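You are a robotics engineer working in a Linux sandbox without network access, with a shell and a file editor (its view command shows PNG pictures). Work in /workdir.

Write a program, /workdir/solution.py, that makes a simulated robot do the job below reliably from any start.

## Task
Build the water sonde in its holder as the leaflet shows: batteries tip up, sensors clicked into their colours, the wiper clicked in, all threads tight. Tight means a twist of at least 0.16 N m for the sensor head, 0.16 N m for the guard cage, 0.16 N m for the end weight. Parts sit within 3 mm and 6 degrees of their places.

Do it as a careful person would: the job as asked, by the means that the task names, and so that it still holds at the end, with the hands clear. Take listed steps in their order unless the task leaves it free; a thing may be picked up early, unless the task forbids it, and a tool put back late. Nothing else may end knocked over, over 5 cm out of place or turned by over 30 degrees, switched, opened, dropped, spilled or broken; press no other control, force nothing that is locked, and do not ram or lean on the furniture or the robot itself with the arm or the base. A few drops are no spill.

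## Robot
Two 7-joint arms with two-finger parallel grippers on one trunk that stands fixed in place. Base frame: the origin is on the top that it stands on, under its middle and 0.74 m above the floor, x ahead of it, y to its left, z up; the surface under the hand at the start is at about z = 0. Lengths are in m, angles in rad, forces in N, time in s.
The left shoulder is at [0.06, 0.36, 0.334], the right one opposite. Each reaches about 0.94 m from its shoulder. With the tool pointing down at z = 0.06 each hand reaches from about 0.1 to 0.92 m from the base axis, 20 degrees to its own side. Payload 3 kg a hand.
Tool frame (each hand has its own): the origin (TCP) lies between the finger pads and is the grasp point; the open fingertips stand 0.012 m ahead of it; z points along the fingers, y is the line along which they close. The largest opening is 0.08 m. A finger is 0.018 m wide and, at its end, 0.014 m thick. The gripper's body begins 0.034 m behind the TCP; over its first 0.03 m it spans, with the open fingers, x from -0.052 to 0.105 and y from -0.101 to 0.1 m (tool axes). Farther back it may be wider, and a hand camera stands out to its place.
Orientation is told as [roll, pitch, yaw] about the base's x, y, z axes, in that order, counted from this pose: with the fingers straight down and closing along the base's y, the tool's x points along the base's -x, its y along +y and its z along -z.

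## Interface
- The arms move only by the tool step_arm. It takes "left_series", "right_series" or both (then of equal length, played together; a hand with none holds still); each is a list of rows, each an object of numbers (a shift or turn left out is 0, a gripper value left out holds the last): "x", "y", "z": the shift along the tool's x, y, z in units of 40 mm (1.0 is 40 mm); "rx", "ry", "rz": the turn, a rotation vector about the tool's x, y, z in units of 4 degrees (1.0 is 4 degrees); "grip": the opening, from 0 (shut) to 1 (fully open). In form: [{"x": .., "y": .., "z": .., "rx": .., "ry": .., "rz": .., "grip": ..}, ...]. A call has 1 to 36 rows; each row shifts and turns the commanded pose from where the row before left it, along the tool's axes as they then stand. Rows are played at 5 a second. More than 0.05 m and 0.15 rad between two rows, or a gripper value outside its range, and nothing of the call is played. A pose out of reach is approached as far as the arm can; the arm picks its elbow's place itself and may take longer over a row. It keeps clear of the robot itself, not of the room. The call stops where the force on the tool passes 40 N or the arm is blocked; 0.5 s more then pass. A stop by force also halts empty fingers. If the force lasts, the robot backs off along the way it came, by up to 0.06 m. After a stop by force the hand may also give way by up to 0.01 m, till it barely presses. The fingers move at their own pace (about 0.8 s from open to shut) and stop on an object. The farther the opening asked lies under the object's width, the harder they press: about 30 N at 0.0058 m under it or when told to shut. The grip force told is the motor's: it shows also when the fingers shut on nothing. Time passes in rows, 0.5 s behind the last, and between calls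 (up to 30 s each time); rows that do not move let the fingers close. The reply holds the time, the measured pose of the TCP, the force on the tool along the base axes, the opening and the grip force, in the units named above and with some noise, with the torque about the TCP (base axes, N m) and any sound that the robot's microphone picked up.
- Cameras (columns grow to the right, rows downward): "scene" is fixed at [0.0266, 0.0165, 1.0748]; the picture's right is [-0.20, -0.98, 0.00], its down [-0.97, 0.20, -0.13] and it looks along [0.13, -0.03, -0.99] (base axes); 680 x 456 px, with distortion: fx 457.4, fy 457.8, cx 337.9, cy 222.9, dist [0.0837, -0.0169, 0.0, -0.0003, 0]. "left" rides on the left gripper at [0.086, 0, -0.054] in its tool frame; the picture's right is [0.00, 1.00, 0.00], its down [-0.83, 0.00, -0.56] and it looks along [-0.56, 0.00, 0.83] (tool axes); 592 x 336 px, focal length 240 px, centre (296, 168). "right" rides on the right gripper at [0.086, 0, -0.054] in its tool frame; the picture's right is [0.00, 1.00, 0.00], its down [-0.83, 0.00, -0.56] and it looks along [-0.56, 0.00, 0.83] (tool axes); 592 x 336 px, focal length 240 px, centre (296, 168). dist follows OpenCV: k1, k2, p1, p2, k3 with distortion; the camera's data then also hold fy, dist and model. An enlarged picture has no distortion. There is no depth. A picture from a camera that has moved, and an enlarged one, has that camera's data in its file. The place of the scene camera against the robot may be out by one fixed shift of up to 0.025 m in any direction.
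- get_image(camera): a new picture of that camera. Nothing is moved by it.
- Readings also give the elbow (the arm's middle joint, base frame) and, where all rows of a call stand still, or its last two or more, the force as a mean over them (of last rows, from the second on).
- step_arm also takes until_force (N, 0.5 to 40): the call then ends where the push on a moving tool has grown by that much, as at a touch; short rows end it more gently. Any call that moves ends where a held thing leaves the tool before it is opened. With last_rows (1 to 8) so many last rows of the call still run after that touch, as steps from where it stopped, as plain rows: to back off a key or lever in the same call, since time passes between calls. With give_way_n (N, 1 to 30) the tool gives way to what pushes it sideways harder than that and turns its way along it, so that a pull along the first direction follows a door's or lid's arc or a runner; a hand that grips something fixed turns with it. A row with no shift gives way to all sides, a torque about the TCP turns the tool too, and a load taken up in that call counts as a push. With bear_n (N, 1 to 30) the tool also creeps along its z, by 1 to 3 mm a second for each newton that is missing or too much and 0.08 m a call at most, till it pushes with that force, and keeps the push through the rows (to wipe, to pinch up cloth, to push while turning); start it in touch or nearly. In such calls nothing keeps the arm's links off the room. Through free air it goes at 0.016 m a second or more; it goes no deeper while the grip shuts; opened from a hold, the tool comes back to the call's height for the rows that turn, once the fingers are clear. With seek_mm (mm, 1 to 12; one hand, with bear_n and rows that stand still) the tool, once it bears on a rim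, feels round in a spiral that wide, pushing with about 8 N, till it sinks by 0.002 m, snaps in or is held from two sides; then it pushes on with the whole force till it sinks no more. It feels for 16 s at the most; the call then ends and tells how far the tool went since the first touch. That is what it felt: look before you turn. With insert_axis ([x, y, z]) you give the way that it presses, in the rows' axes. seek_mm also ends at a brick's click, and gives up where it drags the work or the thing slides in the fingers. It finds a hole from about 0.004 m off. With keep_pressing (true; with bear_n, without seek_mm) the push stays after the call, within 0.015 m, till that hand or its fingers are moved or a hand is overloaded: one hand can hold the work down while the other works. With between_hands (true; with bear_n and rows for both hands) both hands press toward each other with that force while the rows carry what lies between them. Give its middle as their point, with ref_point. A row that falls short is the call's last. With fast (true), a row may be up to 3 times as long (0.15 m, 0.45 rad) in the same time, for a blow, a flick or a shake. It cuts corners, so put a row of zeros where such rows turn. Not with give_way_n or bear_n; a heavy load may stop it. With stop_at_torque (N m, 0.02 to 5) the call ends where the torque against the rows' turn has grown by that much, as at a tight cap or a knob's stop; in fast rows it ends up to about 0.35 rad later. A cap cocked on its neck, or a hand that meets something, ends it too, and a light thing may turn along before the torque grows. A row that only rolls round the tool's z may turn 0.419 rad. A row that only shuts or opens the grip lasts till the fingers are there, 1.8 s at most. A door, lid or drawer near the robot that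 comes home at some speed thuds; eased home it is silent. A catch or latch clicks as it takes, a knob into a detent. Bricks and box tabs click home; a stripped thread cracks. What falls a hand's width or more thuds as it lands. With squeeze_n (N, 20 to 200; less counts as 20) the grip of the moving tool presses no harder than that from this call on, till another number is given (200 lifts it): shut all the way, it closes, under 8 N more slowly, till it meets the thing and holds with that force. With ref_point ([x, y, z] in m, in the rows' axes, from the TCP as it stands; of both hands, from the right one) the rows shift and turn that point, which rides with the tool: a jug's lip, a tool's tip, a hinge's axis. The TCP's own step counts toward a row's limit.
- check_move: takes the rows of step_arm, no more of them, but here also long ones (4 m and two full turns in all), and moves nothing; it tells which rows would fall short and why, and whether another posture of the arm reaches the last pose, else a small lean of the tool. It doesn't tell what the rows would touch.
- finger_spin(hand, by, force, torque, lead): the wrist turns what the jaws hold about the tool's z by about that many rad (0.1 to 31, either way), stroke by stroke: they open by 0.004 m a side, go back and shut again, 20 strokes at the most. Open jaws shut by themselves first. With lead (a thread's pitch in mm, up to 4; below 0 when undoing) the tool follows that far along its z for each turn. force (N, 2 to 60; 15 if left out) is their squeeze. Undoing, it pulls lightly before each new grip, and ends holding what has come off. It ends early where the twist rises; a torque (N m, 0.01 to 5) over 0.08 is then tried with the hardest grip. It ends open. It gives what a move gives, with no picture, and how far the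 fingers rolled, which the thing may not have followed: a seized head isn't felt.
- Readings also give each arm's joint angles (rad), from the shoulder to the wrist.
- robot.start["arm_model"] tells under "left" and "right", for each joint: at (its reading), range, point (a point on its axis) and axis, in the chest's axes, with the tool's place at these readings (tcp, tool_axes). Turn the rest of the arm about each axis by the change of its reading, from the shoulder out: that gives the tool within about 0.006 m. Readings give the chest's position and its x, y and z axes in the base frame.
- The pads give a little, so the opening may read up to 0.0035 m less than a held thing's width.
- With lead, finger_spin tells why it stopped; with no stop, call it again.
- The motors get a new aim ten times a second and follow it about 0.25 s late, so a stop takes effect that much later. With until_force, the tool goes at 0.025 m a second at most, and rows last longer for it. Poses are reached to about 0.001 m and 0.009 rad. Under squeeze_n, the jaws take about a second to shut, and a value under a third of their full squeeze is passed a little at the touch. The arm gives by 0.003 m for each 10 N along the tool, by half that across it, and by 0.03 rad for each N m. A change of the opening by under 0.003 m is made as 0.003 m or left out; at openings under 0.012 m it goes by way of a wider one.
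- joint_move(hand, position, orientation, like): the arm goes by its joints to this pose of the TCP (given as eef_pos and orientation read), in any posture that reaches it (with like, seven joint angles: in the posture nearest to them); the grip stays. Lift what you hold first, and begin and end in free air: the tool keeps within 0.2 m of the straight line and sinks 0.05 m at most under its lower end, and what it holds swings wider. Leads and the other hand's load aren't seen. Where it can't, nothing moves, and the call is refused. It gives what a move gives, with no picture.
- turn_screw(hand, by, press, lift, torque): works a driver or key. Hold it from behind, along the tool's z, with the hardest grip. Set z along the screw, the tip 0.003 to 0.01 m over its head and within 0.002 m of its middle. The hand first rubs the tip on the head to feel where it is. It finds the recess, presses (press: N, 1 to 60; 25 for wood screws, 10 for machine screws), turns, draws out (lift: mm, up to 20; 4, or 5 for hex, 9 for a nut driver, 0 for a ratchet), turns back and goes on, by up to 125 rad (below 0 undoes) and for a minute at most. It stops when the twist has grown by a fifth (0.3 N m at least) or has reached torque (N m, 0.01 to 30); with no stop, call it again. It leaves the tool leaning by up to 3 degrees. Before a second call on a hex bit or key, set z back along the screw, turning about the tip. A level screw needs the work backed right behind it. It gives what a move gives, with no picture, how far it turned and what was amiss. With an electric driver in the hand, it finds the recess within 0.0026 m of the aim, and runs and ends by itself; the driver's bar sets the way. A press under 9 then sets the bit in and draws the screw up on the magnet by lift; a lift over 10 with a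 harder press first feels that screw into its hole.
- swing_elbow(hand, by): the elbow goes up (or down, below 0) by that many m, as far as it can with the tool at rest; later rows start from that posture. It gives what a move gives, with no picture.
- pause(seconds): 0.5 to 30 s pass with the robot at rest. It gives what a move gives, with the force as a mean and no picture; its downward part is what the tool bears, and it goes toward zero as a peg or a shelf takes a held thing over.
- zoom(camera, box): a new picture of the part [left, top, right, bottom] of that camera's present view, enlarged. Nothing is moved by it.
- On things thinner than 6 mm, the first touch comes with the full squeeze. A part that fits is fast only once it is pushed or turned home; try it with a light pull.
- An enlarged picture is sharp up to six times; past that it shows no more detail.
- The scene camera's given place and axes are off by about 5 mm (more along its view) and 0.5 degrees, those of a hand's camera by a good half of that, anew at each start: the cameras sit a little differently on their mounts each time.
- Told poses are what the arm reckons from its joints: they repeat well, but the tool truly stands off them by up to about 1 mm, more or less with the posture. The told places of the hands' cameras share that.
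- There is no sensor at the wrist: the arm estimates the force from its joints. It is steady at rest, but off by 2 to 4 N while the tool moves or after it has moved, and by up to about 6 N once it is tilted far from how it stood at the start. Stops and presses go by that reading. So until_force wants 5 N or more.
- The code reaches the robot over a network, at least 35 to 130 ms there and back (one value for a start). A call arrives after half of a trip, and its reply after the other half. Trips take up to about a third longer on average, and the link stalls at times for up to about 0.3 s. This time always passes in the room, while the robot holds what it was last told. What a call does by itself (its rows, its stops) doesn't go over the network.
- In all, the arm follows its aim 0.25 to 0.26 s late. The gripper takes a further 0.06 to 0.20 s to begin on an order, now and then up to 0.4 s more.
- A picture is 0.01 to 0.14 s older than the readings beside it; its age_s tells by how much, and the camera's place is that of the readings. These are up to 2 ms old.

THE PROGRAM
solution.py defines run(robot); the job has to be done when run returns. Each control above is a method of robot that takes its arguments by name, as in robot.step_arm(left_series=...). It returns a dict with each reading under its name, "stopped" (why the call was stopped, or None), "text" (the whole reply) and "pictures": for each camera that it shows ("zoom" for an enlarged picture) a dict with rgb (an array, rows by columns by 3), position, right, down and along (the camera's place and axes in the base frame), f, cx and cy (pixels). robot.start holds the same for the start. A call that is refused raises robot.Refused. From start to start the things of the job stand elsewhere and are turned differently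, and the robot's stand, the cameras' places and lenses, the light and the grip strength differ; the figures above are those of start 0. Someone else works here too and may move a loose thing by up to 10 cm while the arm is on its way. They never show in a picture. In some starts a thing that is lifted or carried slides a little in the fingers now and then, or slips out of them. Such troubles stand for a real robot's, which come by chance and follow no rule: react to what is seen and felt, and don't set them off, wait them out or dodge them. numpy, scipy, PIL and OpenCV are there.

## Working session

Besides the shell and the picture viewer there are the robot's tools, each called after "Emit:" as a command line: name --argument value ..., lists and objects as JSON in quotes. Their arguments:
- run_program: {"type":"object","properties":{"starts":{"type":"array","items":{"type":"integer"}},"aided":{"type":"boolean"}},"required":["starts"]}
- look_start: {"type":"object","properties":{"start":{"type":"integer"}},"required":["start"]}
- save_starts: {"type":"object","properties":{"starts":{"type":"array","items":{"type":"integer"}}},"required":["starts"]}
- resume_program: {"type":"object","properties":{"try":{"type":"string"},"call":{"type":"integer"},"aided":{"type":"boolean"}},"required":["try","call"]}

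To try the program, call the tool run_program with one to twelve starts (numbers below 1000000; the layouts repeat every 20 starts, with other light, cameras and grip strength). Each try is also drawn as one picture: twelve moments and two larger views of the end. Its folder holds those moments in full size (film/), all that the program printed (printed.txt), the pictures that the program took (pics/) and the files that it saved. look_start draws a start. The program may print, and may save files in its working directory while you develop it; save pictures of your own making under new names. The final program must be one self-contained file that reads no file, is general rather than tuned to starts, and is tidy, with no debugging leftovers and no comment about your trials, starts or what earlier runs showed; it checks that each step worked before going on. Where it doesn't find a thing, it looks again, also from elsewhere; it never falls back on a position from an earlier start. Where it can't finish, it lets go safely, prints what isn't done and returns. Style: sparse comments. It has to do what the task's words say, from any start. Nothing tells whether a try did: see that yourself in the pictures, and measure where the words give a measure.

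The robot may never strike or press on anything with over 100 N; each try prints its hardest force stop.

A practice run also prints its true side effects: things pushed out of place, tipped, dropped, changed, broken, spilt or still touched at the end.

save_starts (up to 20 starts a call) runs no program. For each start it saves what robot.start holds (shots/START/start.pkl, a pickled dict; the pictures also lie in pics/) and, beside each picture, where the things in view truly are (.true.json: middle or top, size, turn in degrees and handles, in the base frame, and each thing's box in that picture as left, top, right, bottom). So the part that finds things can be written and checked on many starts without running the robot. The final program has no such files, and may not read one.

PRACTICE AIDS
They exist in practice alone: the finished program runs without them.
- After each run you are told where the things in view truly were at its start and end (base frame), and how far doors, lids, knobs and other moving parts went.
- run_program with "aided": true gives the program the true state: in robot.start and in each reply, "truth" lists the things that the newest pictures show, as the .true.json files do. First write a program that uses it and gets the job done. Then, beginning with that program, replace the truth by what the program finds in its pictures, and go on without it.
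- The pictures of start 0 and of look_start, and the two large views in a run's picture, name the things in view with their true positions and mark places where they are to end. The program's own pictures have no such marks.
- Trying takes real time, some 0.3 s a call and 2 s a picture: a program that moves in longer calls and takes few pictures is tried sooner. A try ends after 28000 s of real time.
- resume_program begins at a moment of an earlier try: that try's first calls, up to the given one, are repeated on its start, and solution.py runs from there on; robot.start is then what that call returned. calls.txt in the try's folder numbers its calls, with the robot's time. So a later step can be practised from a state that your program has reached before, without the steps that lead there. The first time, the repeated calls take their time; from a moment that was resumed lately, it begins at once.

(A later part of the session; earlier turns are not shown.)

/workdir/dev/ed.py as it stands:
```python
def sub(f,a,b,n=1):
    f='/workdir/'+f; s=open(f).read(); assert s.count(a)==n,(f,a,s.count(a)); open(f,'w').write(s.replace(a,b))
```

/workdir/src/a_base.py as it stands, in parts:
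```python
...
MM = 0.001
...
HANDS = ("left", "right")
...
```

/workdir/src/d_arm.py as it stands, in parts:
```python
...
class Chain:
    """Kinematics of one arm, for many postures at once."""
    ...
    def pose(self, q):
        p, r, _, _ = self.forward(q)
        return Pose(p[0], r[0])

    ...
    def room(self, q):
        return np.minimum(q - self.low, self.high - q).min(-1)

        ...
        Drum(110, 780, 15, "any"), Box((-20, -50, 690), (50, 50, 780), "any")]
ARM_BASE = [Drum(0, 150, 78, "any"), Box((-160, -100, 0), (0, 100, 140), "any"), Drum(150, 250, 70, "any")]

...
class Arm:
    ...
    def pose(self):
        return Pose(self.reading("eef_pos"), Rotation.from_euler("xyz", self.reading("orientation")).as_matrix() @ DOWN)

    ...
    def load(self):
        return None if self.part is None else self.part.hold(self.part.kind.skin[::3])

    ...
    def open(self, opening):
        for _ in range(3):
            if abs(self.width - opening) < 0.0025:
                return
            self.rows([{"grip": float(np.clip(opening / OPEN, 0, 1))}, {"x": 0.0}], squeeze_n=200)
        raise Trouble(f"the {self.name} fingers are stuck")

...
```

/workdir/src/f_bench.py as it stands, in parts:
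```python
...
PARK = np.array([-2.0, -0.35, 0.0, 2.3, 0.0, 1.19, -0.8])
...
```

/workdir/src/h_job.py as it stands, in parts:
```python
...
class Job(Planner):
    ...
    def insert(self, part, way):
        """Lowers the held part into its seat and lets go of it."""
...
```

```bash
cd /workdir && cat src/c_vision.py; cat dev/build.py dev/hooks.py dev/p2.py dev/fake.py dev/lg.sh dev/resume.py dev/x_check.py
```

```text
# ---------------------------------------------------------------- pictures

# Mean and spread of red - green, blue - green and brightness, on a logit scale and counted from the mat's.
PALETTE = {"mat": ((0.0, 0.0, -0.1), (0.085, 0.075, 0.6)),
           "black": ((0.39, 0.36, -1.7), (0.14, 0.14, 0.65)),
           "grey": ((0.39, 0.31, 0.55), (0.11, 0.12, 0.7)),
           "blue": ((-0.35, 1.15, -1.1), (0.3, 0.35, 0.8)),
           "green": ((-0.68, -0.48, -1.1), (0.3, 0.25, 0.8)),
           "red": ((1.8, 0.29, -0.8), (0.55, 0.14, 0.8)),
           "yellow": ((0.58, -1.05, 0.0), (0.14, 0.5, 0.9)),
           "orange": ((1.35, -0.8, 0.05), (0.35, 0.35, 0.9))}
LOOKS = {**{name: k for k, name in enumerate(PALETTE)}, "white": 2, "plain": len(PALETTE), "any": -1}
UNSURE = 0.25


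class View:
    """A picture without distortion, with the place of its camera."""

    def __init__(self, rgb, eye, f, centre):
        self.rgb, self.eye, self.f, self.centre = rgb, eye, f, np.array(centre, float)
        self.size = np.array(rgb.shape[1::-1])
        self.hidden = np.zeros(rgb.shape[:2], np.uint8)
        self.hidden[[0, -1]] = self.hidden[:, [0, -1]] = 1
        self.screens = []

    @classmethod
    def of(cls, picture):
        axes = Rotation.from_matrix(np.array([picture["right"], picture["down"], picture["along"]]).T)
        return cls(picture["rgb"], Pose(picture["position"], axes.as_matrix()), picture["f"],
                   (picture["cx"] - 0.5, picture["cy"] - 0.5))

    def project(self, points):
        seen = self.eye.local(points)
        return seen[..., :2] / np.maximum(seen[..., 2:], 1e-3) * self.f + self.centre

    def rays(self, pixels):
        return np.insert((pixels - self.centre) / self.f, 2, 1, -1) @ self.eye.r.T

    def cells(self, places, offsets=np.zeros((1, 3))):
        """The flat index of the pixel on which each offset from each place falls."""
        x, y, z = np.float32(self.eye.local(places).T)[:, :, None] + np.float32((offsets @ self.eye.r).T)[:, None]
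        scale = np.float32(self.f) / np.maximum(z, np.float32(1e-3))
        column, row = (np.clip(a * scale + np.float32(c + 0.5), 0, np.float32(n - 1)).astype(np.int32)
                       for a, c, n in zip((x, y), self.centre, self.size))
        return row * np.int32(self.size[0]) + column

    def hide(self, points, grow=0.0):
        """Leave the outline of these points out of later searches."""
        points = points[self.eye.local(points)[:, 2] > 0.01]
        if len(points) > 2:
            hull = cv2.convexHull(np.clip(self.project(points), -9000, 9000).astype(np.int32))
            cv2.fillConvexPoly(self.hidden, hull, 1)
            width = 2 * grow * self.f / self.eye.local(points)[:, 2].mean()
            cv2.polylines(self.hidden, [hull], True, 1, max(1, int(width)))

    def without(self, outlines):
        """A twin of the view in which these are hidden as well."""
        twin = copy.copy(self)
        twin.odds, twin.tones, twin.hidden = self.odds, self.tones, self.hidden.copy()
        for points in outlines:
            twin.hide(points, 0.002)
        return twin

    @cached_property
    def tones(self):
        rgb = cv2.GaussianBlur(self.rgb.astype(np.float32), (0, 0), 0.8)
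        return np.log((rgb + 15) / (285 - rgb))

    @cached_property
    def odds(self):
        """For each pixel, how likely each of the looks is, from 0 to 255."""
        red, green, blue = self.tones.reshape(-1, 3).T
        marks = np.stack([red - green, blue - green, (red + green + blue) / 3])
        some = marks[:, ::23][:, self.hidden.ravel()[::23] == 0]
        mat = some[:, (some[0] < -0.15) & (some[1] < 0) & (abs(some[0] + some[1] + 0.85) < 0.45)]
        marks -= np.float32(np.median(mat, 1) if mat.size > 0.03 * some.size else [-0.39, -0.32, np.median(marks[2])])[:, None]
        fits = np.empty((len(PALETTE) + 1, marks.shape[1]), np.float32)
        for fit, (mean, spread) in zip(fits, PALETTE.values()):
            near = 1 / (1 + sum(((mark - m) / s) ** 2 for mark, m, s in zip(marks, mean, spread)) / 6)
            fit[:] = near * (near * near) ** 2
        fits[-1] = fits[LOOKS["black"]] + fits[LOOKS["grey"]]
        fits *= 255 / fits[:-1].sum(0)
        return fits.astype(np.uint8)


def table_view(tiles):
    """Joins pictures from one place into a view straight down, at a millimetre a pixel on the table."""
    eye, size = Pose(tiles[0].eye.p, np.array([-Y, -X, -Z]).T), (1100, 900)
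    whole = View(np.zeros((size[1], size[0], 3), np.uint8), eye, eye.p[2] / MM, (550, 860 - eye.p[0] / MM))
    whole.hidden[:] = 1
    corners = np.float32([[0, 0], [1, 0], [1, 1], [0, 1]]) * np.float32(size)
    for tile in tiles:
        warp = cv2.getPerspectiveTransform(np.float32(tile.project(eye.p + whole.rays(corners))), corners)
        inside = cv2.warpPerspective(1 - tile.hidden, warp, size, flags=cv2.INTER_NEAREST) > 0
        whole.rgb[inside] = cv2.warpPerspective(tile.rgb, warp, size)[inside]
        whole.hidden[inside] = 0
    whole.hidden[[0, -1]] = whole.hidden[:, [0, -1]] = 1
    return whole


# ---------------------------------------------------------------- finding things by their colours

class Stencil:
    """Sample points of a thing as one view would show it: their colours, and pairs that straddle its edges.

    What lies under the height cut is taken as hidden.
    """

    def __init__(self, view, kind, pose, step, cut):
        pixels = view.project(pose(kind.skin[::3]))
        pitch = step * view.f / max(view.eye.local(pose(kind.middle))[2], 0.03)
        low, high = pixels.min(0) - 3 * pitch, pixels.max(0) + 3 * pitch
        pitch = max(pitch, (high - low).max() / 110)
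        grid = np.stack(np.meshgrid(*[np.arange(a, b, pitch) for a, b in zip(low, high)]), -1)
        rays = view.rays(grid.reshape(-1, 2))
        depth, index = cast(kind.solids, pose.local(view.eye.p), rays @ pose.r)
        index[view.eye.p[2] + rays[:, 2] * depth < cut] = -1
        looks = np.array([LOOKS[s.colour] for s in kind.solids] + [-2])[index]
        rng = np.random.default_rng(0)

        def points(cells, at):
            return view.eye.p + rays[cells] * depth[at, None] - pose.p

        self.groups = []
        for look in np.unique(looks[looks >= 0]):
            cells = rng.permutation(np.flatnonzero(looks == look))
            self.groups.append((look, points(cells[:36], cells[:36]), (len(cells) / (looks >= 0).sum()) ** 0.7))
        number = np.arange(len(looks)).reshape(grid.shape[:2])
        a = np.concatenate([number[2:].ravel(), number[:, 2:].ravel()])
        b = np.concatenate([number[:-2].ravel(), number[:, :-2].ravel()])
        a, b = np.where(looks[a] > looks[b], [a, b], [b, a])
        straddle = rng.permutation(np.flatnonzero((looks[a] >= 0) & (looks[a] != looks[b])))[:60]
        self.pairs = points(a[straddle], a[straddle]), points(b[straddle], a[straddle])
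        self.around = (2 * self.pairs[1] - self.pairs[0])[index[b[straddle]] < 0]
        self.ground = [LOOKS["mat"]] + [LOOKS["plain"]] * (cut > 0)

    def scores(self, view, places, quick=False):
        """How well the thing fits at each place, from 0 to 1. A quick look skips places that lack a main colour."""
        hidden, tones = view.hidden.ravel(), view.tones.reshape(-1, 3)
        result, live = np.zeros(len(places)), np.arange(len(places))
        if not self.groups or len(self.pairs[0]) == 0:
            return result
        for count, least in ((5, 0.15), (16, 0.3)) if quick else ():
            for look, points, weight in self.groups:
                if weight > 0.3:
                    live = live[view.odds[look][view.cells(places[live], points[:count])].mean(1) > 255 * least]
        places, logs = places[live], 0.0
        for look, points, weight in self.groups:
            cells = view.cells(places, points)
            logs += weight * np.log(np.where(hidden[cells], UNSURE, view.odds[look][cells] / 255).mean(1) + 0.02)
        colour = np.exp(logs / sum(weight for _, _, weight in self.groups))
        inner, outer = (view.cells(places, points) for points in self.pairs)
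        change = abs(tones[inner] - tones[outer])
        contrast = np.minimum(np.maximum(np.maximum(change[..., 0], change[..., 1]), change[..., 2]) / 0.35, 1) ** 2
        contrast = np.where(hidden[inner] | hidden[outer], UNSURE, contrast).mean(1) + 0.02
        around = view.cells(places, self.around)
        ground = np.where(hidden[around], 0.6, sum(view.odds[look][around] / 255 for look in self.ground))
        result[live] = (colour * contrast) ** 0.6 * ((ground.sum(1) + 1) / (around.shape[1] + 1)) ** 0.35
        return result


def grid_round(middle, reach, step):
    line = np.arange(-np.ceil(reach / step), np.ceil(reach / step) + 1) * step
    grid = np.stack(np.broadcast_arrays(line[:, None], line, 0.0), -1).reshape(-1, 3)
    return middle + grid[np.linalg.norm(grid, axis=1) <= reach + step / 2]


def search(view, kind, poses, places, step, cut=-1.0, count=3):
    """The best fits as (score, pose): each pose is tried with its middle over each of the places."""
    far = max(norm(view.eye.p - places.mean(0)), 0.1)
    patches = np.unique(np.round((places[:, :2] - places[:, :2].mean(0)) / (0.3 * far)), axis=0, return_inverse=True)[1].ravel()
    found = []
    for patch in range(patches.max() + 1):
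        here = places[patches == patch]
        for pose in poses:
            feet = (here - pose.r @ kind.middle) * [1, 1, 0] + Z * pose.p[2]
            scores = Stencil(view, kind, Pose(feet.mean(0), pose.r), step * 0.6, cut).scores(view, feet, quick=True)
            for _ in range(min(count, 3)):
                best = scores.argmax()
                if scores[best] > 0.2:
                    found.append((scores[best], Pose(feet[best], pose.r)))
                scores[np.linalg.norm(feet - feet[best], axis=1) < 3 * step] = 0
    chosen = []
    for score, pose in sorted(found, key=lambda fit: -fit[0]):
        twins = [p for p in chosen if norm(p(kind.middle) - pose(kind.middle)) < 3 * step and angle(p.axis, pose.axis) < 1]
        if not twins and len(chosen) < count:
            chosen.append(pose)
    return sorted((polish(view, kind, pose, step, cut) for pose in chosen), key=lambda fit: -fit[0])


def polish(view, kind, pose, step, cut):
    turns = kind.period > 0 or abs(pose.axis[2]) < 0.9
    score = 0.0
    for part in (0.5, 0.25):
        fits = []
        for yaw in np.array([-1, 0, 1] if turns else [0]) * min(0.3, 1.2 * step / kind.size) * part:
            tried = pose.turned(turn(Z * yaw), pose(kind.middle))
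            feet = grid_round(tried.p, 2.3 * step * part, step * part)
            scores = Stencil(view, kind, tried, min(step * 0.45, 0.0025), cut).scores(view, feet)
            fits.append((scores.max(), Pose(feet[scores.argmax()], tried.r)))
        score, pose = max(fits, key=lambda fit: fit[0])
    return score, pose


# ---------------------------------------------------------------- measuring things by their edges

def outline(view, kind, pose):
    """Edge points of the thing that the view shows, in the thing's frame, and their directions."""
    eye = pose.local(view.eye.p)
    edges = [solid.edges(eye) for solid in kind.solids if solid.sharp]
    points, along = (np.vstack(part) for part in zip(*edges))
    seen = cast(kind.bodies, eye, points - eye, 0.25 * MM)[0] >= 1
    for solids, place in view.screens:
        seen &= cast(solids, place.local(view.eye.p), (pose(points) - view.eye.p) @ place.r, -0.7 * MM)[0] >= 1
    pixels = view.project(pose(points))
    seen &= ((pixels > 5) & (pixels < view.size - 6)).all(1)
    return points[seen], along[seen]


def colour_match(view, kind, pose, pixels, normals, spots):
    """How well each spot would do as the edge, by the colours that the thing has on either side of it."""
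    match, looks = 1.0, np.array([LOOKS[solid.colour] for solid in kind.solids] + [-1])
    for side in (-2.0 * normals, 2.0 * normals):
        look = looks[cast(kind.solids, pose.local(view.eye.p), view.rays(pixels + side) @ pose.r)[1], None]
        x, y = np.moveaxis(np.clip(np.round(spots + side[:, None]), 0, view.size - 1).astype(int), 2, 0)
        match = match * np.where(look < 0, 1, np.clip(view.odds[look, y * view.size[0] + x] / 150, 0.03, 1))
    return match


def edge_offsets(view, kind, pose, points, along, reach):
    """For each point: the edge's normal in the picture (per mm), how far off the edge is (mm), and its weight."""
    pixels = view.project(pose(points))
    scale = view.f * MM / view.eye.local(pose(points))[:, 2]
    normals = unit(view.project(pose(points + 1e-4 * along)) - pixels)[:, ::-1] * [1, -1]
    span = np.ceil(reach * scale.mean())
    steps = np.arange(-span - 1.5, span + 2, 0.5)
    spots = (pixels[:, None] + steps[:, None] * normals[:, None]).astype(np.float32)
    profile = cv2.remap(view.tones, spots[..., 0], spots[..., 1], cv2.INTER_LINEAR, borderMode=cv2.BORDER_REPLICATE)
    slope = np.linalg.norm(profile[:, 2:] - profile[:, :-2], axis=2)
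    peaks = (slope[:, 1:-1] >= slope[:, :-2]) & (slope[:, 1:-1] >= slope[:, 2:])
    peaks = peaks * colour_match(view, kind, pose, pixels, normals, spots[:, 2:-2])
    k = (peaks * slope[:, 1:-1] * np.exp(-0.5 * (steps[2:-2] / span) ** 2)).argmax(1) + 1
    i = np.arange(len(k))
    before, top, after = slope[i, k - 1], slope[i, k], slope[i, k + 1]
    offsets = steps[k + 1] + 0.25 * (before - after) / np.minimum(before - 2 * top + after, -1e-6)
    return normals / scale[:, None], offsets / scale, peaks[i, k - 1] * np.minimum(top / 0.16, 1) ** 2


def fit_edges(views, kind, pose, slack, frame=None, reach=3.0, mount_slack=None):
    """Fits a thing's edges; slack tells how far it may shift (mm) and turn (degrees) along the frame's axes.

    Returns the pose, the share of its edges that were found there and, with mount_slack, the cameras' common error.
    """
    slack = np.concatenate([slack, np.zeros(6) if mount_slack is None else mount_slack]) * np.repeat([MM, np.pi / 180] * 2, 3)
    free = np.flatnonzero(slack)
    eyes, state, share = [view.eye for view in views], np.zeros(12), 0.0
    frame = frame or Pose(pose(kind.middle))

    def apply(x):
        for view, eye in zip(views, eyes):
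            view.eye = eye @ Pose(x[6:9], turn(x[9:]))
        return pose.turned(turn(frame.r @ x[3:6]), frame.p).moved(frame.r @ x[:3])

    for span in (reach, reach * 0.7, max(reach * 0.4, 1.0), 0.8, 0.6, 0.6):
        rows, offsets, weights = [], [], []
        for view in views:
            placed = apply(state)
            points, along = outline(view, kind, placed)
            if len(points) > 3:
                pixels = view.project(placed(points))
                normals, offset, weight = edge_offsets(view, kind, placed, points, along, span)
                shifts = [view.project(apply(state + 1e-3 * slack * np.eye(12)[k])(points)) - pixels for k in free]
                rows.append((np.array(shifts) * normals).sum(2).T / 1e-3)
< truncated lines 276-287 >
...(state[9:]))
import glob,sys
s=''.join(open(f).read() for f in sorted(glob.glob('/workdir/src/[a-z]_*.py')))
for extra in sys.argv[1:]:
    if ':' in extra:
        run,n=extra.split(':'); s+=f"\nSTATE = {sorted(glob.glob(f'/workdir/runs/{run}/state_{int(n):04d}_*'))[0]!r}\n"+open('/workdir/dev/resume.py').read()
    else: s+=open(f'/workdir/dev/{extra}.py').read()
open('/workdir/solution.py','w').write(s); compile(s,'s','exec'); print(len(s.splitlines()),'lines')


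# ================= dev hooks =================
import pickle, time, functools, traceback
np.set_printoptions(precision=1, suppress=True, linewidth=200)
_LOG = open('log.txt', 'w'); _FITS = open('fits.pkl', 'wb'); _S = dict(n=0, depth=0, truth=None, pic=0, job=None)
_KN = {'battery housing':HOUSING,'green battery':BATTERY,'drying capsule':CAPSULE,'sensor head':HEAD,'acidity sensor':SENSORS[0],'conductivity sensor':SENSORS[1],'oxygen sensor':SENSORS[2],'turbidity sensor':SENSORS[3],'wiper':WIPER,'guard cage':CAGE,'end weight':WEIGHT}
def _log(*a):
    j = _S['job']; print(f"[{_S['n']} {j.link.readings['clock'] if j else 0:.0f}s]", *a, file=_LOG, flush=True)
_call = Link.call
def _spy(self, control, **a):
    try: r = _call(self, control, **a)
    except Refused as e: _log('REFUSED', control, str(e)[:200], np.array(a.get('position', 0)) * 1e3, np.array(a.get('like', 0))); raise
    _S['n'] += 1
    if control == 'zoom': _S['truth'] = r.get('truth'); _S['pic'] += 1
    elif control != 'pause':
        h = a.get('hand') or ('left' if 'left_series' in a else 'right')
        rows = a.get(h + '_series', [])
        if r['stopped'] or r.get('heard') or any('rz' in x and len(x) == 1 and x['rz'] > 0 for x in rows) or control == 'finger_spin':
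            _log('   ', h[0], control, len(rows), {k: v for k, v in a.items() if k in ('until_force','seek_mm','stop_at_torque')} or '', 'p', np.array(r[h+'_eef_pos'])*1e3, 'F', np.array(r[h+'_force']), 'Mz', r[h+'_moment'][2], 'q7', r[h+'_joint angles'][6], 'w', r[h+'_width'], 'g', r[h+'_grip_force'], (r['stopped'] or '').replace('the force on the tool changed by as much as','TOUCH').replace('stopped in ','')[:60], r.get('heard') or '', r.get('fingers rolled', ''))
    return r
Link.call = _spy
def _terr(kind, pose):
    T = [x for x in _S['truth'] or [] if _KN.get(x['name']) is kind]
    if not T: return ''
    m = pose(kind.middle); x = min(T, key=lambda x: norm(m - x['centre']))
    return f"err {(m - x['centre'])*1e3} tilt {np.degrees(angle(pose.axis, Z)):.1f}/{x['tilt']} yaw {np.degrees(pose.yaw):.0f}/{x['yaw']:.0f}"
def _kname(kind): return next((k for k, v in _KN.items() if v is kind), 'holder')
_fit = fit_edges
def fit_edges(views, kind, pose, slack, frame=None, **k):
    r = _fit(views, kind, pose, slack, frame, **k)
    if not _S.get('quiet'):
        _log('  fit', _S['pic'], _kname(kind), f'{r[1]:.2f} moved', (r[0](kind.middle) - pose(kind.middle))*1e3, _terr(kind, r[0])); _dump(views, kind, pose, r[0])
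    else: _S['quiet'].append(round(r[1], 2))
    return r
def _dump(views, kind, before, after, **k):
    names = {id(kk.bodies): n for n, kk in _KN.items()}
    pickle.dump(dict(pic=_S['pic'], kind=_kname(kind), before=(before.p, before.r), after=(after.p, after.r), truth=_S['truth'], **k,
        views=[(v.eye.p, v.eye.r, v.f, v.centre, [([(type(s).__name__, s.centre, s.half) for s in so], p.p, p.r) for so, p in v.screens]) for v in views]), _FITS); _FITS.flush()
_held = fit_held
def fit_held(views, arm, part):
    _S['quiet'] = [0]; b = part.hold
    try: _held(views, arm, part)
    finally: sh = _S.pop('quiet')[1:]
    _log('  held', _S['pic'], part.name, sh[0], max(sh), sh.index(max(sh)), 'hold', part.hold.p*1e3, 'd', (part.hold.p - b.p)*1e3, 'deg', np.degrees(rotvec(part.hold.r @ b.r.T)), _terr(part.kind, arm.pose @ part.hold))
    _dump(views, part.kind, arm.pose @ b, arm.pose @ part.hold, tool=(arm.pose.p, arm.pose.r))
def _wrap(cls, name, show=None):
    f = getattr(cls, name)
    @functools.wraps(f)
    def g(self, *a, **k):
        t = time.process_time(); arg = ' '.join(getattr(x, 'name', '') for x in a).strip()
        if show is None: _log(name, arg)
        try: r = f(self, *a, **k)
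        except Trouble as e:
            if not getattr(e, 'seen', 0): _log('!! TROUBLE in', name, ':', e); e.seen = 1
            raise
        if show: _log(' ', name, arg, show(r), f'cpu {time.process_time()-t:.1f}')
        return r
    setattr(cls, name, g)
def _way(w): return f"{w.arm.name} end {w.end.p*1e3} yaw {np.degrees(np.arctan2(-w.end.r[1,0],-w.end.r[0,0])):.0f} cost {w.cost:.2f} q {w.q}"
for _n in 'build search survey calibrate hand_over screw unscrew finish put_down'.split(): _wrap(Job, _n)
_wrap(Job, 'touch_top', lambda r: f'high {r*1e3:.1f}')
for _n in 'fetch insert'.split(): _wrap(Job, _n, False)
_wrap(Job, 'plan_pick', lambda r: _way(r[0]) + str(r[1]))
_wrap(Job, 'plan_strokes', lambda r: _way(r[0]) + f' sweep {r[1]:.1f}')
_wrap(Job, 'plan_handover', lambda r: _way(r[1]) + f' giver {r[0]}')
_wrap(World, 'best', lambda r: f'{r[0]:.2f} ' + ('' if r[1] is None else f'{r[1].p*1e3} up {r[1].axis[2]:.0f}'))
_init = Job.__init__
def _i(self, robot): _init(self, robot); _S['job'] = self
Job.__init__ = _i
_prep = Job.prepare
def _p(self):
    _prep(self)
    pickle.dump(([(None if t.pose is None else (t.pose.p, t.pose.r), t.kind.length, t.name) for t in self.world.things], self.link.model, [a.q for a in self.arms]), open('world.pkl', 'wb'))
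Job.prepare = _p
_KINDS = [HOLDER, HOUSING, CAPSULE, BATTERY, HEAD, *SENSORS, WIPER, CAGE, WEIGHT, *BLOCKS, LEAFLET]
_CLS = {c.__name__: c for c in (Pose, Thing, World, Way, Arm, Link, Chain, View, Job)}
class _P(pickle.Pickler):
    def persistent_id(self, o):
        if isinstance(o, Kind): return ('kind', [k is o for k in _KINDS].index(True))
        if isinstance(o, type) and o in _CLS.values(): return ('cls', o.__name__)
        if o is _S.get('robot'): return ('robot', 0) if o is not None else None
        if o is _S['job'].link.readings: return ('readings', 0)
class _U(pickle.Unpickler):
    def persistent_load(self, i): return {'kind': lambda: _KINDS[i[1]], 'cls': lambda: _CLS[i[1]], 'robot': lambda: _S['robot'], 'readings': lambda: _S['robot'].start}[i[0]]()
def _save(tag):
    j = _S['job']; rgb = {k: (v.rgb, v.hidden) for k, v in j.link.cameras.items()}
    for v in j.link.cameras.values(): v.rgb, v.hidden = np.zeros(v.rgb.shape, 'u1')[:1, :1], None
    _P(open(f"state_{_S['n']:04d}_{tag.replace(' ', '_')}.pkl", 'wb')).dump((j, {k: v[0].shape for k, v in rgb.items()}))
    for k, v in j.link.cameras.items(): v.rgb, v.hidden = rgb[k]
def _load(path):
    j, shapes = _U(open(path, 'rb')).load(); _S['job'] = j; _S['n'] = int(path.split('state_')[1][:4])
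    for k, v in j.link.cameras.items(): v.rgb = np.zeros(shapes[k], 'u1')
    return j
def _saving(name):
    f = getattr(Job, name)
    def g(self, *a, **k):
        _save(name + '_' + next(x.name for x in a if isinstance(x, Thing))); return f(self, *a, **k)
    setattr(Job, name, g)
for _n in ('build', 'insert', 'screw'): _saving(_n)
_run = run
def run(robot):
    _S['robot'] = robot
    try: _run(robot)
    except Exception: _log(traceback.format_exc()); raise
    finally: _log('END cpu', round(time.process_time()))
# planner test on saved worlds
exec(open('dev/load.py').read()); sys.path.insert(0,'dev')
from fake import Fake
def world_job(n):
    things,model,_=pickle.load(open(f'worlds/{n}.pkl','rb'))
    F=Fake(n,globals()); J=Job(F)
    TT=J.world.things if len(things[0])==3 else J.world.things[:9]+J.world.batteries+[J.world.wiper]+J.world.sensors
    for t,(p,l,*_) in zip(TT,things):
        t.pose=None if p is None else Pose(*p)
        if t.name=='block' and l<.025: t.kind=BLOCKS[0]
    for a in J.arms: F.set(a.name,PARK)
    J.link.call('pause',seconds=0)
    return F,J
def at(J,F,way):
    arm=J.approach(way); arm.aim=arm.pose; arm.go(way.end); return arm
def play(n):
    s=''
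    F,J=world_job(n); out=[]; t0=time.time()
    C=J.crowded(); out.append(str({p.name:round(float(c),1) for p,c in C.items()}))
    for part in J.world.parts:
        try:
            C.pop(part,None)
            for p,later in list(C.items()):
                if J.pick_cost(p,True)+1<min(later,DETOUR):
                    del C[p]; way,style=J.plan_pick(p,True); arm=at(J,F,way); arm.open(held_width(p.kind,way.hold)); arm.part,p.hold=p,way.hold; J.leave(arm)
                    w=J.plan_detour(arm,p); at(J,F,w); arm.disown(); arm.open(w.opening); J.leave(arm); out.append(f"MOVE {p.name}{style[1]}{np.round(p.middle[:2],2)}")
            way,style=J.plan_pick(part); arm=at(J,F,way); arm.open(held_width(part.kind,way.hold)); arm.part,part.hold=part,way.hold; J.leave(arm)
            s=f"{part.name[:3]}:{arm.name[0]}{way.cost:.1f}"+(str(style[1]) if any(style[1]) else '')+('g' if style[2]<.02 else '')
            e=J.plan_entry(arm,part,part.hold)
            if e is None and not takings(part.kind,part.hold):
                w=J.plan_detour(arm,part); at(J,F,w); arm.disown(); arm.open(w.opening); J.leave(arm); s+=f"REST{np.round(part.middle[:2],2)}"
                way,style=J.plan_pick(part); arm=at(J,F,way); arm.open(held_width(part.kind,way.hold)); arm.part,part.hold=part,way.hold; J.leave(arm)
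                s+=f"{arm.name[0]}{way.cost:.1f}"+(str(style[1]) if any(style[1]) else ''); e=J.plan_entry(arm,part,part.hold)
            if e is None:
                q,w=J.plan_handover(arm,part); J.travel(arm,q); tk=at(J,F,w); arm.disown(); tk.part,part.hold=part,w.hold; tk.open(held_width(part.kind,w.hold))
                arm.aim=arm.pose; arm.go(arm.aim.moved(-.06*arm.aim.axis)); J.park(arm); arm=tk; s+=f">z{w.end.p[2]:.2f},{w.cost:.1f}"; e=J.plan_entry(arm,part,part.hold)
            at(J,F,e); arm.disown().seat=e.seat; part.pose=part.carrier.pose@e.seat; arm.open(e.opening); J.leave(arm); s+=f"/{e.cost:.1f}"
            if part.joint=='thread':
                w,sw=J.plan_strokes(part,1); arm=at(J,F,w); arm.roll(sw); J.leave(arm); s+=f" {arm.name[0]}{sw:.1f}"
            at(J,F,(w:=J.plan_touch(part))); J.leave(w.arm)
            if part is J.world.head: J.world.shift(part,part.pose@upright(0*Z,n*1.0))
            out.append(s)
        except Trouble as e:
            out.append(f'!!{s} {part.name}: {e}'); break
    print(n,*out,f'sim {F.t:.0f}s cpu {time.time()-t0:.0f}',flush=True)
if __name__=='__main__':
    for n in sys.argv[1:]: play(int(n))
# kinematic stand-in for the robot: no physics, grey pictures
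import pickle,numpy as np
class Fake:
    class Refused(Exception): pass
    def __init__(s,n,G):
        s.G=G; s.start=pickle.load(open(f'/workdir/shots/{n}/start.pkl','rb')); s.rd={k:v for k,v in s.start.items() if k!='pictures'}
        s.ch={h:G['Chain'](s.start['arm_model'][h],np.array(s.start['chest position'])) for h in ('left','right')}; s.t=0; s.n=0
        for h in s.ch: s.set(h,np.array(s.rd[h+'_joint angles']))
    def set(s,h,q):
        G=s.G; P=s.ch[h].pose(q); s.rd[h+'_joint angles']=list(q); s.rd[h+'_eef_pos']=list(P.p); s.rd[h+'_orientation']=list(G['Rotation'].from_matrix(P.r@G['DOWN']).as_euler('xyz'))
    def rep(s): s.n+=1; return dict(s.rd,stopped=None,text='',heard=None)
    def pause(s,seconds): s.t+=seconds; return s.rep()
    def joint_move(s,hand,position,orientation,like):
        s.t+=.9+abs(np.array(like)-s.rd[hand+'_joint angles']).max()/.7; s.set(hand,np.array(like)); return s.rep()
    def step_arm(s,**a):
        G=s.G
        for h in s.ch:
            for r in a.get(h+'_series',[]):
                q=np.array(s.rd[h+'_joint angles']); P=s.ch[h].pose(q); s.t+=.2
                P=P@G['Pose'](np.array([r.get(k,0) for k in 'xyz'])*.04,G['turn'](np.radians(4)*np.array([r.get('r'+k,0) for k in 'xyz'])))
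                s.set(h,s.ch[h].solve([P],q)[0][0])
                if 'grip' in r: s.rd[h+'_width']=r['grip']*.08
        s.t+=.5; return s.rep()
    def zoom(s,camera,box):
        G=s.G; P=s.ch[camera].pose(np.array(s.rd[camera+'_joint angles']))@G['Pose']([.086,0,-.054],np.array([[0,1,0],[-.83,0,-.56],[-.56,0,.83]]).T); k=592/(box[2]-box[0])
        return {'pictures':{'zoom':dict(rgb=np.full((336,592,3),(90,140,100),'u1'),position=P.p,right=P.r[:,0],down=P.r[:,1],along=P.r[:,2],f=240*k,cx=(296-box[0])*k,cy=(168-box[1])*k)}}
#!/bin/bash
# lg.sh run from-pattern lines : compact log
f=/workdir/runs/$1/log.txt
n=$(grep -n -m1 "$2" $f | cut -d: -f1)
tail -n +$n $f | python3 -c "
import sys,re
run=[]
for l in sys.stdin:
    m=re.search(r'step_arm 1  p.* Mz (\S+) q7',l)
    if m: run.append(m.group(1)); continue
    if run: print('      steps Mz',*run); run=[]
    l=re.sub(r'\s+',' ',l); l=re.sub(r'\((left|right) hand\): ','',l); l=l.replace('was asked; the commanded pose now','').replace('step_arm ','').replace(\"{'until_force': \",'uf').replace(\"{'stop_at_torque': \",'tq').replace('the torque grew by the amount asked; the','TORQUE')
    l=re.sub(r' cpu \S+','',l)
    print(l[:${4:-170}])
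" | grep -v "${5:-^$}" | head -${3:-60}

# ================= dev resume =================
def _resume(robot):
    job = _load(STATE)
    try: (EXPERIMENT if 'EXPERIMENT' in globals() else Job.assemble)(job)
    except Trouble as t: print('Stopped', t)
    if 'EXPERIMENT' not in globals(): job.finish(); print([p.name for p in job.world.parts if not p.built])
_run = _resume

import re
def EXPERIMENT(job):
    robot = job.link.robot
    L, R = job.arms
    def check(arm, goals):
        a = arm.pose; rows = []
        for g in goals:
            row = np.append((g.p - a.p) @ a.r / 0.04, np.degrees(rotvec(a.r.T @ g.r)) / 4); a = g
            rows.append(dict(zip(("x", "y", "z", "rx", "ry", "rz"), row.tolist())))
        c = robot.check_move(**{arm.name + '_series': rows}).get(arm.name + ' hand would fall short')
        if not c: return None
        m = re.search(r'\(row (\d+): (.*?); short by ([\d.]+)', c)
        return int(m[1]), m[2][-4:], float(m[3])
    print([a.width for a in job.arms], L.chain.shoulder, R.chain.shoulder)
    for arm, azs in ((R, (-75, -55, -35, -17, 0)), (L, (-55, -35, -17, 0, 20))):
        job.park(job.other(arm))
        for sign in (-1, 1):
          job.visit(arm, [from_above([0.36, 0.24, 0.3], np.pi * (sign < 0) - 0.5)])
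          for opening in (0.034, 0.07)[:1 + (sign < 0)]:
            arm.open(opening)
            for lean, z in ((42, 0.015), (42, 0.046), (42, 0.08), (60, 0.046), (25, 0.046)):
                out = []
                for az in azs:
                    d = circle(1, np.radians(az))[0]; rr = np.append(0.24, np.arange(0.19, 0.088, -0.003))
                    pose = from_above(L.chain.shoulder * [1, 1, 0] + Z * z, np.radians(az) + np.pi * (sign < 0)) @ Pose(0 * Z, turn(np.radians([0, sign * lean, 0])))
                    c = check(arm, [pose.moved(d * t + 0.06 * Z * (t > 0.2)) for t in rr])
                    out.append('   free' if c is None else f"{(rr[c[0] - 1] + c[2]) * 1e3:3.0f}{c[1]}")
                print(arm.name, sign, opening, lean, z, *out)
```

```bash
cd /workdir && grep -n "plan_pick\|TROUBLE" runs/029_start6/log.txt | tail -24 | cut -c1-220; cat runs/031_start6/printed.txt | head -30; sed -n 270,290p src/c_vision.py; cat dev/load.py dev/lay.py
```

```text
64:[155 246s]   plan_pick battery right end [110.1 187.9  48. ] yaw 150 cost 0.83 q [ 0.7  0.4  0.8  2.2 -0.5  0.7 -0.8](0.003, (0, 0), 0.02) cpu 0.5
74:[183 291s]   plan_pick battery right end [295.3 106.2  48. ] yaw 150 cost 0.53 q [ 1.1  0.2 -0.   2.3  0.   0.6 -1.5](0.003, (0, 0), 0.02) cpu 0.8
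85:[209 331s]   plan_pick battery right end [226.3  26.7  48. ] yaw -150 cost 0.58 q [ 1.2 -0.  -0.   2.7 -0.   0.5 -2.5](0.003, (0, 0), 0.02) cpu 0.6
95:[232 371s]   plan_pick battery right end [172.7 328.9  48. ] yaw 180 cost 2.51 q [ 1.1  0.9  0.2  1.3  0.5  1.3 -2.1](0.003, (0, -42), 0.02) cpu 1.2
103:[242 386s] !! TROUBLE in fetch : something is in the way to the battery
104:[243 387s]   plan_pick battery right end [174.1 327.4  48. ] yaw 180 cost 2.31 q [ 1.1  0.9  0.2  1.4  0.5  1.3 -2.1](0.003, (0, -42), 0.02) cpu 1.3
108:[248 392s] !! TROUBLE in fetch : something is in the way to the battery
109:[249 393s]   plan_pick battery right end [174.2 327.4  48. ] yaw 180 cost 2.31 q [ 1.1  0.9  0.2  1.4  0.5  1.3 -2.1](0.003, (0, -42), 0.02) cpu 1.3
113:[254 398s] !! TROUBLE in fetch : something is in the way to the battery
114:[254 398s]   plan_pick battery right end [174.3 327.6  48. ] yaw 180 cost 2.31 q [ 1.1  0.9  0.2  1.4  0.5  1.3 -2.1](0.003, (0, -42), 0.02) cpu 1.3
118:[259 404s] !! TROUBLE in fetch : something is in the way to the battery
119:[259 404s]   plan_pick battery right end [174.3 327.4  48. ] yaw 180 cost 2.31 q [ 1.1  0.9  0.2  1.4  0.5  1.3 -2.1](0.003, (0, -42), 0.02) cpu 1.3
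123:[264 409s] !! TROUBLE in fetch : something is in the way to the battery
124:[264 409s]   plan_pick battery right end [174.2 327.4  48. ] yaw 180 cost 2.31 q [ 1.1  0.9  0.2  1.4  0.5  1.3 -2.1](0.003, (0, -42), 0.02) cpu 1.3
128:[269 414s] !! TROUBLE in fetch : something is in the way to the battery
129:[269 414s]   plan_pick battery right end [174.2 327.4  48. ] yaw 180 cost 2.31 q [ 1.1  0.9  0.2  1.4  0.5  1.3 -2.1](0.003, (0, -42), 0.02) cpu 1.3
133:[274 419s] !! TROUBLE in fetch : something is in the way to the battery
134:[274 419s]   plan_pick battery right end [174.3 327.4  48. ] yaw 180 cost 2.31 q [ 1.1  0.9  0.2  1.4  0.5  1.3 -2.1](0.003, (0, -42), 0.02) cpu 1.3
138:[279 424s] !! TROUBLE in fetch : something is in the way to the battery
139:[279 424s]   plan_pick battery right end [174.2 327.4  48. ] yaw 180 cost 2.31 q [ 1.1  0.9  0.2  1.4  0.5  1.3 -2.1](0.003, (0, -42), 0.02) cpu 1.3
143:[284 430s] !! TROUBLE in fetch : something is in the way to the battery
144:[284 430s]   plan_pick battery right end [174.2 327.4  48. ] yaw 180 cost 2.31 q [ 1.1  0.9  0.2  1.4  0.5  1.3 -2.1](0.003, (0, -42), 0.02) cpu 1.3
148:[289 435s] !! TROUBLE in fetch : something is in the way to the battery
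149:[289 435s] !! TROUBLE in build : the battery could not be fitted
[0.0799, 0.0] [0.1 0.4 0.3] [ 0.1 -0.4  0.3]
right -1 0.034 42 0.015 111body 112body 112body 112body 259ched
right -1 0.034 42 0.046 117body 118body 118body 117body 255ched
right -1 0.034 42 0.08 117body 118body 118body 117body 252ched
right -1 0.034 60 0.046 118body 118body 118body 118body 283ched
right -1 0.034 25 0.046 131body 133body 133body 132body 133body
right -1 0.07 42 0.015 111body 112body 112body 112body 259ched
right -1 0.07 42 0.046 112body 113body 113body 113body 255ched
right -1 0.07 42 0.08 112body 113body 113body 113body 252ched
right -1 0.07 60 0.046 114body 114body 114body 114body 283ched
right -1 0.07 25 0.046 131body 133body 133body 132body 133body
right 1 0.034 42 0.015 142body 143body 142body 141body 259ched
right 1 0.034 42 0.046 142body 143body 142body 141body 255ched
right 1 0.034 42 0.08 118body 118body 118body 117body 252ched
right 1 0.034 60 0.046 118body 119body 119body 118body 283ched
right 1 0.034 25 0.046 173body 174body 173body 173body 171body
left -1 0.034 42 0.015 113body 113body 111body 110body 107body
left -1 0.034 42 0.046 118body 118body 117body 115body 113body
left -1 0.034 42 0.08 122der) 122der) 127body 127body 121der)
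left -1 0.034 60 0.046 119body 119body 118body 117body 114body
left -1 0.034 25 0.046 180der) 180der) 201der) 180der) 180der)
left -1 0.07 42 0.015 113body 113body 111body 110body 107body
left -1 0.07 42 0.046 113body 113body 113body 112der) 110der)
left -1 0.07 42 0.08 122der) 122der) 127body 127body 121der)
left -1 0.07 60 0.046 114body 115body 114body 113body 111body
left -1 0.07 25 0.046 180der) 180der) 201der) 180der) 180der)
left 1 0.034 42 0.015 143body 143body 142body 140body 137body
left 1 0.034 42 0.046 143body 143body 142body 140body 137body
left 1 0.034 42 0.08 119body 119body 118body 116body 113body
left 1 0.034 60 0.046 120body 120body 119body 117body 114body
            points, along = outline(view, kind, placed)
            if len(points) > 3:
                pixels = view.project(placed(points))
                normals, offset, weight = edge_offsets(view, kind, placed, points, along, span)
                shifts = [view.project(apply(state + 1e-3 * slack * np.eye(12)[k])(points)) - pixels for k in free]
                rows.append((np.array(shifts) * normals).sum(2).T / 1e-3)
                offsets.append(offset)
                weights.append(weight)
        if not rows:
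            break
        rows, offsets, weights, change = np.vstack(rows), np.hstack(offsets), np.hstack(weights), np.zeros(len(free))
        for _ in range(6):
            w = weights / (1 + ((offsets - rows @ change) / (0.3 * span)) ** 2) ** 2 / 0.5 ** 2
            change = np.linalg.solve(rows.T @ (rows * w[:, None]) + np.eye(len(free)),
                                     rows.T @ (w * offsets) - state[free] / slack[free])
        state[free] += change * slack[free]
        share = float((np.sqrt(weights) * np.exp(-((offsets - rows @ change) / 0.6) ** 2)).mean())
    return apply(state), share, Pose(state[6:9], turn(state[9:]))
import pickle,time,glob,sys
for f in sorted(glob.glob('/workdir/src/[a-z]_*.py')): exec(compile(open(f).read(),f,'exec'))
np.set_printoptions(precision=2,suppress=True,linewidth=160)
def sheet(ims,cols=3,sc=1,name='m'):
    H=max(i.shape[0] for i in ims);W=max(i.shape[1] for i in ims)
    o=np.zeros((-(-len(ims)//cols)*H,cols*W,3),'u1')
    for k,i in enumerate(ims): o[k//cols*H:k//cols*H+i.shape[0],k%cols*W:k%cols*W+i.shape[1]]=i
    cv2.imwrite(f'/workdir/v/{name}.png',cv2.resize(o,None,fx=sc,fy=sc,interpolation=cv2.INTER_AREA))
def draw(im,view,kind,pose,col=(0,0,255),r=12):
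    pts,_=outline(view,kind,pose)
    for p in view.project(pose(pts)): cv2.circle(im,tuple((p*16).astype(int).tolist()),r,col,-1,cv2.LINE_AA,4)
def classes(v):
    cols=np.array([(90,140,90),(0,0,0),(220,220,220),(255,60,0),(0,255,0),(0,0,255),(0,255,255),(0,140,255)])
    return ((v.odds[:-1].T/255.)@cols).reshape(*v.rgb.shape).astype('u1')
import json,glob,numpy as np
def layout(n):
    T={}
    for f in glob.glob(f'/workdir/shots/{n}/pics/*.true.json'):
        j=json.load(open(f)); j=j['things'] if isinstance(j,dict) and 'things' in j else j
        for x in j: T[(x['name'],tuple(np.round(x['centre'],3)))]=x
    return list(T.values())
if __name__=='__main__':
    for x in layout(0): print({k:v for k,v in x.items() if 'box' not in k})
    for n in range(20):
        T=layout(n); L=[x for x in T if x['name']=='leaflet'][0]; c=np.array(L['centre'])
        print(n,len(T),'leaf',np.round(c[:2],2),round(L['yaw']),[(x['name'][:7],*np.round((np.array(x['centre'])-c)[:2],2).tolist()) for x in T if x is not L and x['centre'][0]>c[0]-0.12])
```

```bash
cd /workdir && ls runs/029_start6 runs/029_start6/film | head -70; ls shots shots/6
```

```text
runs/029_start6:
calls.txt
film
film.png
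fits.pkl
log.txt
pics
printed.txt
solution.py
state_0097_build_battery_housing.pkl
state_0104_insert_battery_housing.pkl
state_0122_build_drying_capsule.pkl
state_0130_insert_drying_capsule.pkl
state_0155_build_battery.pkl
state_0164_insert_battery.pkl
state_0183_build_battery.pkl
state_0191_insert_battery.pkl
state_0209_build_battery.pkl
state_0217_insert_battery.pkl
state_0232_build_battery.pkl
world.pkl

runs/029_start6/film:
00_0s.png
01_24s.png
02_43s.png
03_72s.png
04_90s.png
05_134s.png
06_169s.png
07_213s.png
08_252s.png
09_312s.png
10_370s.png
11_448s.png
shots:
0
1
10
11
12
13
14
15
16
17
18
19
2
3
4
5
6
7
8
9

shots/6:
pics
start.pkl
```

```bash
cd /workdir && sed -n 95,104p runs/029_start6/log.txt | cut -c1-260; cat runs/029_start6/calls.txt | sed -n 232,246p | cut -c1-200; sed -n 1,40p runs/030_start6/printed.txt | cut -c1-200
```

```text
[232 371s]   plan_pick battery right end [172.7 328.9  48. ] yaw 180 cost 2.51 q [ 1.1  0.9  0.2  1.3  0.5  1.3 -2.1](0.003, (0, -42), 0.02) cpu 1.2
[232 371s] REFUSED joint_move it found no way there; nothing moved [172.7 328.9 143. ] [ 1.1  0.9  0.2  1.3  0.5  1.3 -2.1]
[233 376s] REFUSED joint_move it found no way there; nothing moved [172.7 328.9 143. ] [ 1.1  0.9  0.2  1.3  0.5  1.3 -2.1]
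[234 378s] REFUSED joint_move it found no way there; nothing moved [172.7 328.9 143. ] [ 1.1  0.9  0.2  1.3  0.5  1.3 -2.1]
[235 379s] REFUSED joint_move it found no way there; nothing moved [172.7 328.9 143. ] [ 1.1  0.9  0.2  1.3  0.5  1.3 -2.1]
[236 380s] REFUSED joint_move it found no way there; nothing moved [172.7 328.9 143. ] [ 1.1  0.9  0.2  1.3  0.5  1.3 -2.1]
[240 384s]   best battery 0.57 [171.2 327.4   0. ] up 1 cpu 0.1
[240 384s]   fit 53 green battery 0.92 moved [-0.1  0.   0. ] err [1.1 0.4 0. ] tilt 0.0/0 yaw 0/172
[242 386s] !! TROUBLE in fetch : something is in the way to the battery
[243 387s]   plan_pick battery right end [174.1 327.4  48. ] yaw 180 cost 2.31 q [ 1.1  0.9  0.2  1.4  0.5  1.3 -2.1](0.003, (0, -42), 0.02) cpu 1.3
232 371.4 s step_arm
233 375.6 s joint_move
234 377.6 s joint_move
235 379.0 s joint_move
236 380.2 s joint_move
237 381.3 s step_arm
238 382.4 s pause
239 383.9 s step_arm
240 384.0 s zoom
241 384.9 s step_arm
242 386.1 s step_arm
243 386.9 s step_arm
244 389.1 s step_arm
245 390.2 s pause
246 390.4 s zoom
right 0    1 arm26/-42    2body73/-42    2body22/-42    2 arm37/-42    1 arm11/-42    1 arm92/-42   1 arm154/-42
right 30    2body90/ -6    2body21/ -6     5body9/ -6    6body11/ -6    5body10/  1    1ched71/-36   1 arm122/nan
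right 45    2body93/-29     3body8/ -6    6body10/ -6     6body4/ -6    1ched23/ -5   1ched104/nan   1ched144/nan
right 60    2body94/nan     4body9/-29    6body10/-29     6body4/-29    1ched55/nan   1ched129/nan   1ched168/nan
right 75    1der)47/nan    5body12/-48    6body10/-48     6body4/-48    1ched80/nan   1ched146/nan   1ched186/nan
left 0   1body147/nan   1der)117/nan    1body94/nan    1body86/nan   1body100/nan   1der)126/nan   1body161/nan
left 30    1body84/nan     1body8/nan    2body69/nan    2der)24/nan     3der)8/nan    2der)61/nan   1body135/nan
left 45    1body27/nan    2body45/nan     4body4/nan         OK/nan     5body8/nan    2body19/nan    1body22/nan
left 60    1body27/nan    2body45/-29     4body4/-29         OK/-29     5body8/-29    2body21/-29    1body21/nan
left 75    1body28/-48    2body43/-48     4body4/-48         OK/-48     5body6/-48    2body18/-48    1body21/-48
```

View /workdir/runs/029_start6/film/11_448s.png

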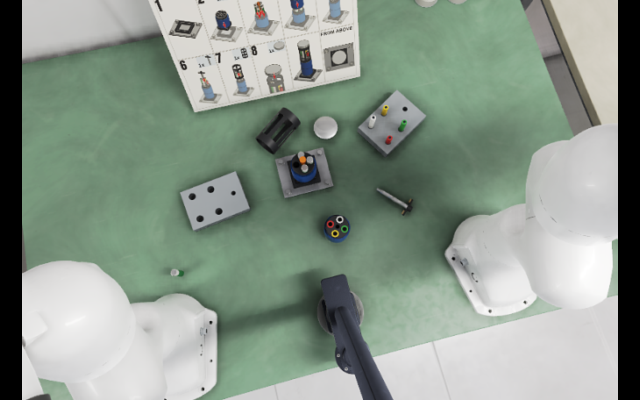

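```bash
cd /workdir && cp -r src /tmp/src_before_keepout && cat dev/ed.py && python3 - <<'E'
import sys; sys.path.insert(0,'dev')
from ed import sub
sub('src/d_arm.py','''ARM_BASE = [Drum''','''# Points of the tool that the robot keeps from the foot of either arm, and by how much, in mm.
KEPT_OFF, KEPT_BY = np.array([(0, 1, 0), (0, -1, 0), (0, 50, -83), (0, 0, -83), (0, -50, -83), (86, 0, -54)]) * MM, np.array([121.5] * 2 + [169] * 3 + [121]) * MM
ARM_BASE = [Drum''')
E
python3 - <<'E'
exec(open('/workdir/dev/load.py').read())
st=pickle.load(open('/workdir/shots/6/start.pkl','rb'))
for h in HANDS:
    c=Chain(st['arm_model'][h],np.array(st['chest position']))
    for q in (PARK,[-2.2,-.3,0,2.0,0,np.pi+.3-2.0,-.8],[-2.1,-.35,0,2.05,0,np.pi+.35-2.05,-.8]):
        P=c.pose(np.array(q)); print(h,P.p,P.axis,P.r[:,0], c.room(np.array(q)))
E
```

```text
def sub(f,a,b,n=1):
    f='/workdir/'+f; s=open(f).read(); assert s.count(a)==n,(f,a,s.count(a)); open(f,'w').write(s.replace(a,b))
left [-0.13  0.76  0.39] [-0.  0. -1.] [-0.36 -0.93 -0.  ] 0.7368700000000001
left [-0.21  0.74  0.49] [-0.  0. -1.] [-0.17 -0.99  0.  ] 0.6623399999999999
left [-0.17  0.75  0.48] [-0.  0. -1.] [-0.27 -0.96  0.  ] 0.76234
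right [-0.13 -0.76  0.39] [-0. -0. -1.] [-0.36  0.93 -0.  ] 0.7368700000000001
right [-0.21 -0.74  0.49] [-0. -0. -1.] [-0.17  0.99 -0.  ] 0.6623399999999999
right [-0.17 -0.75  0.48] [-0. -0. -1.] [-0.27  0.96 -0.  ] 0.76234
```

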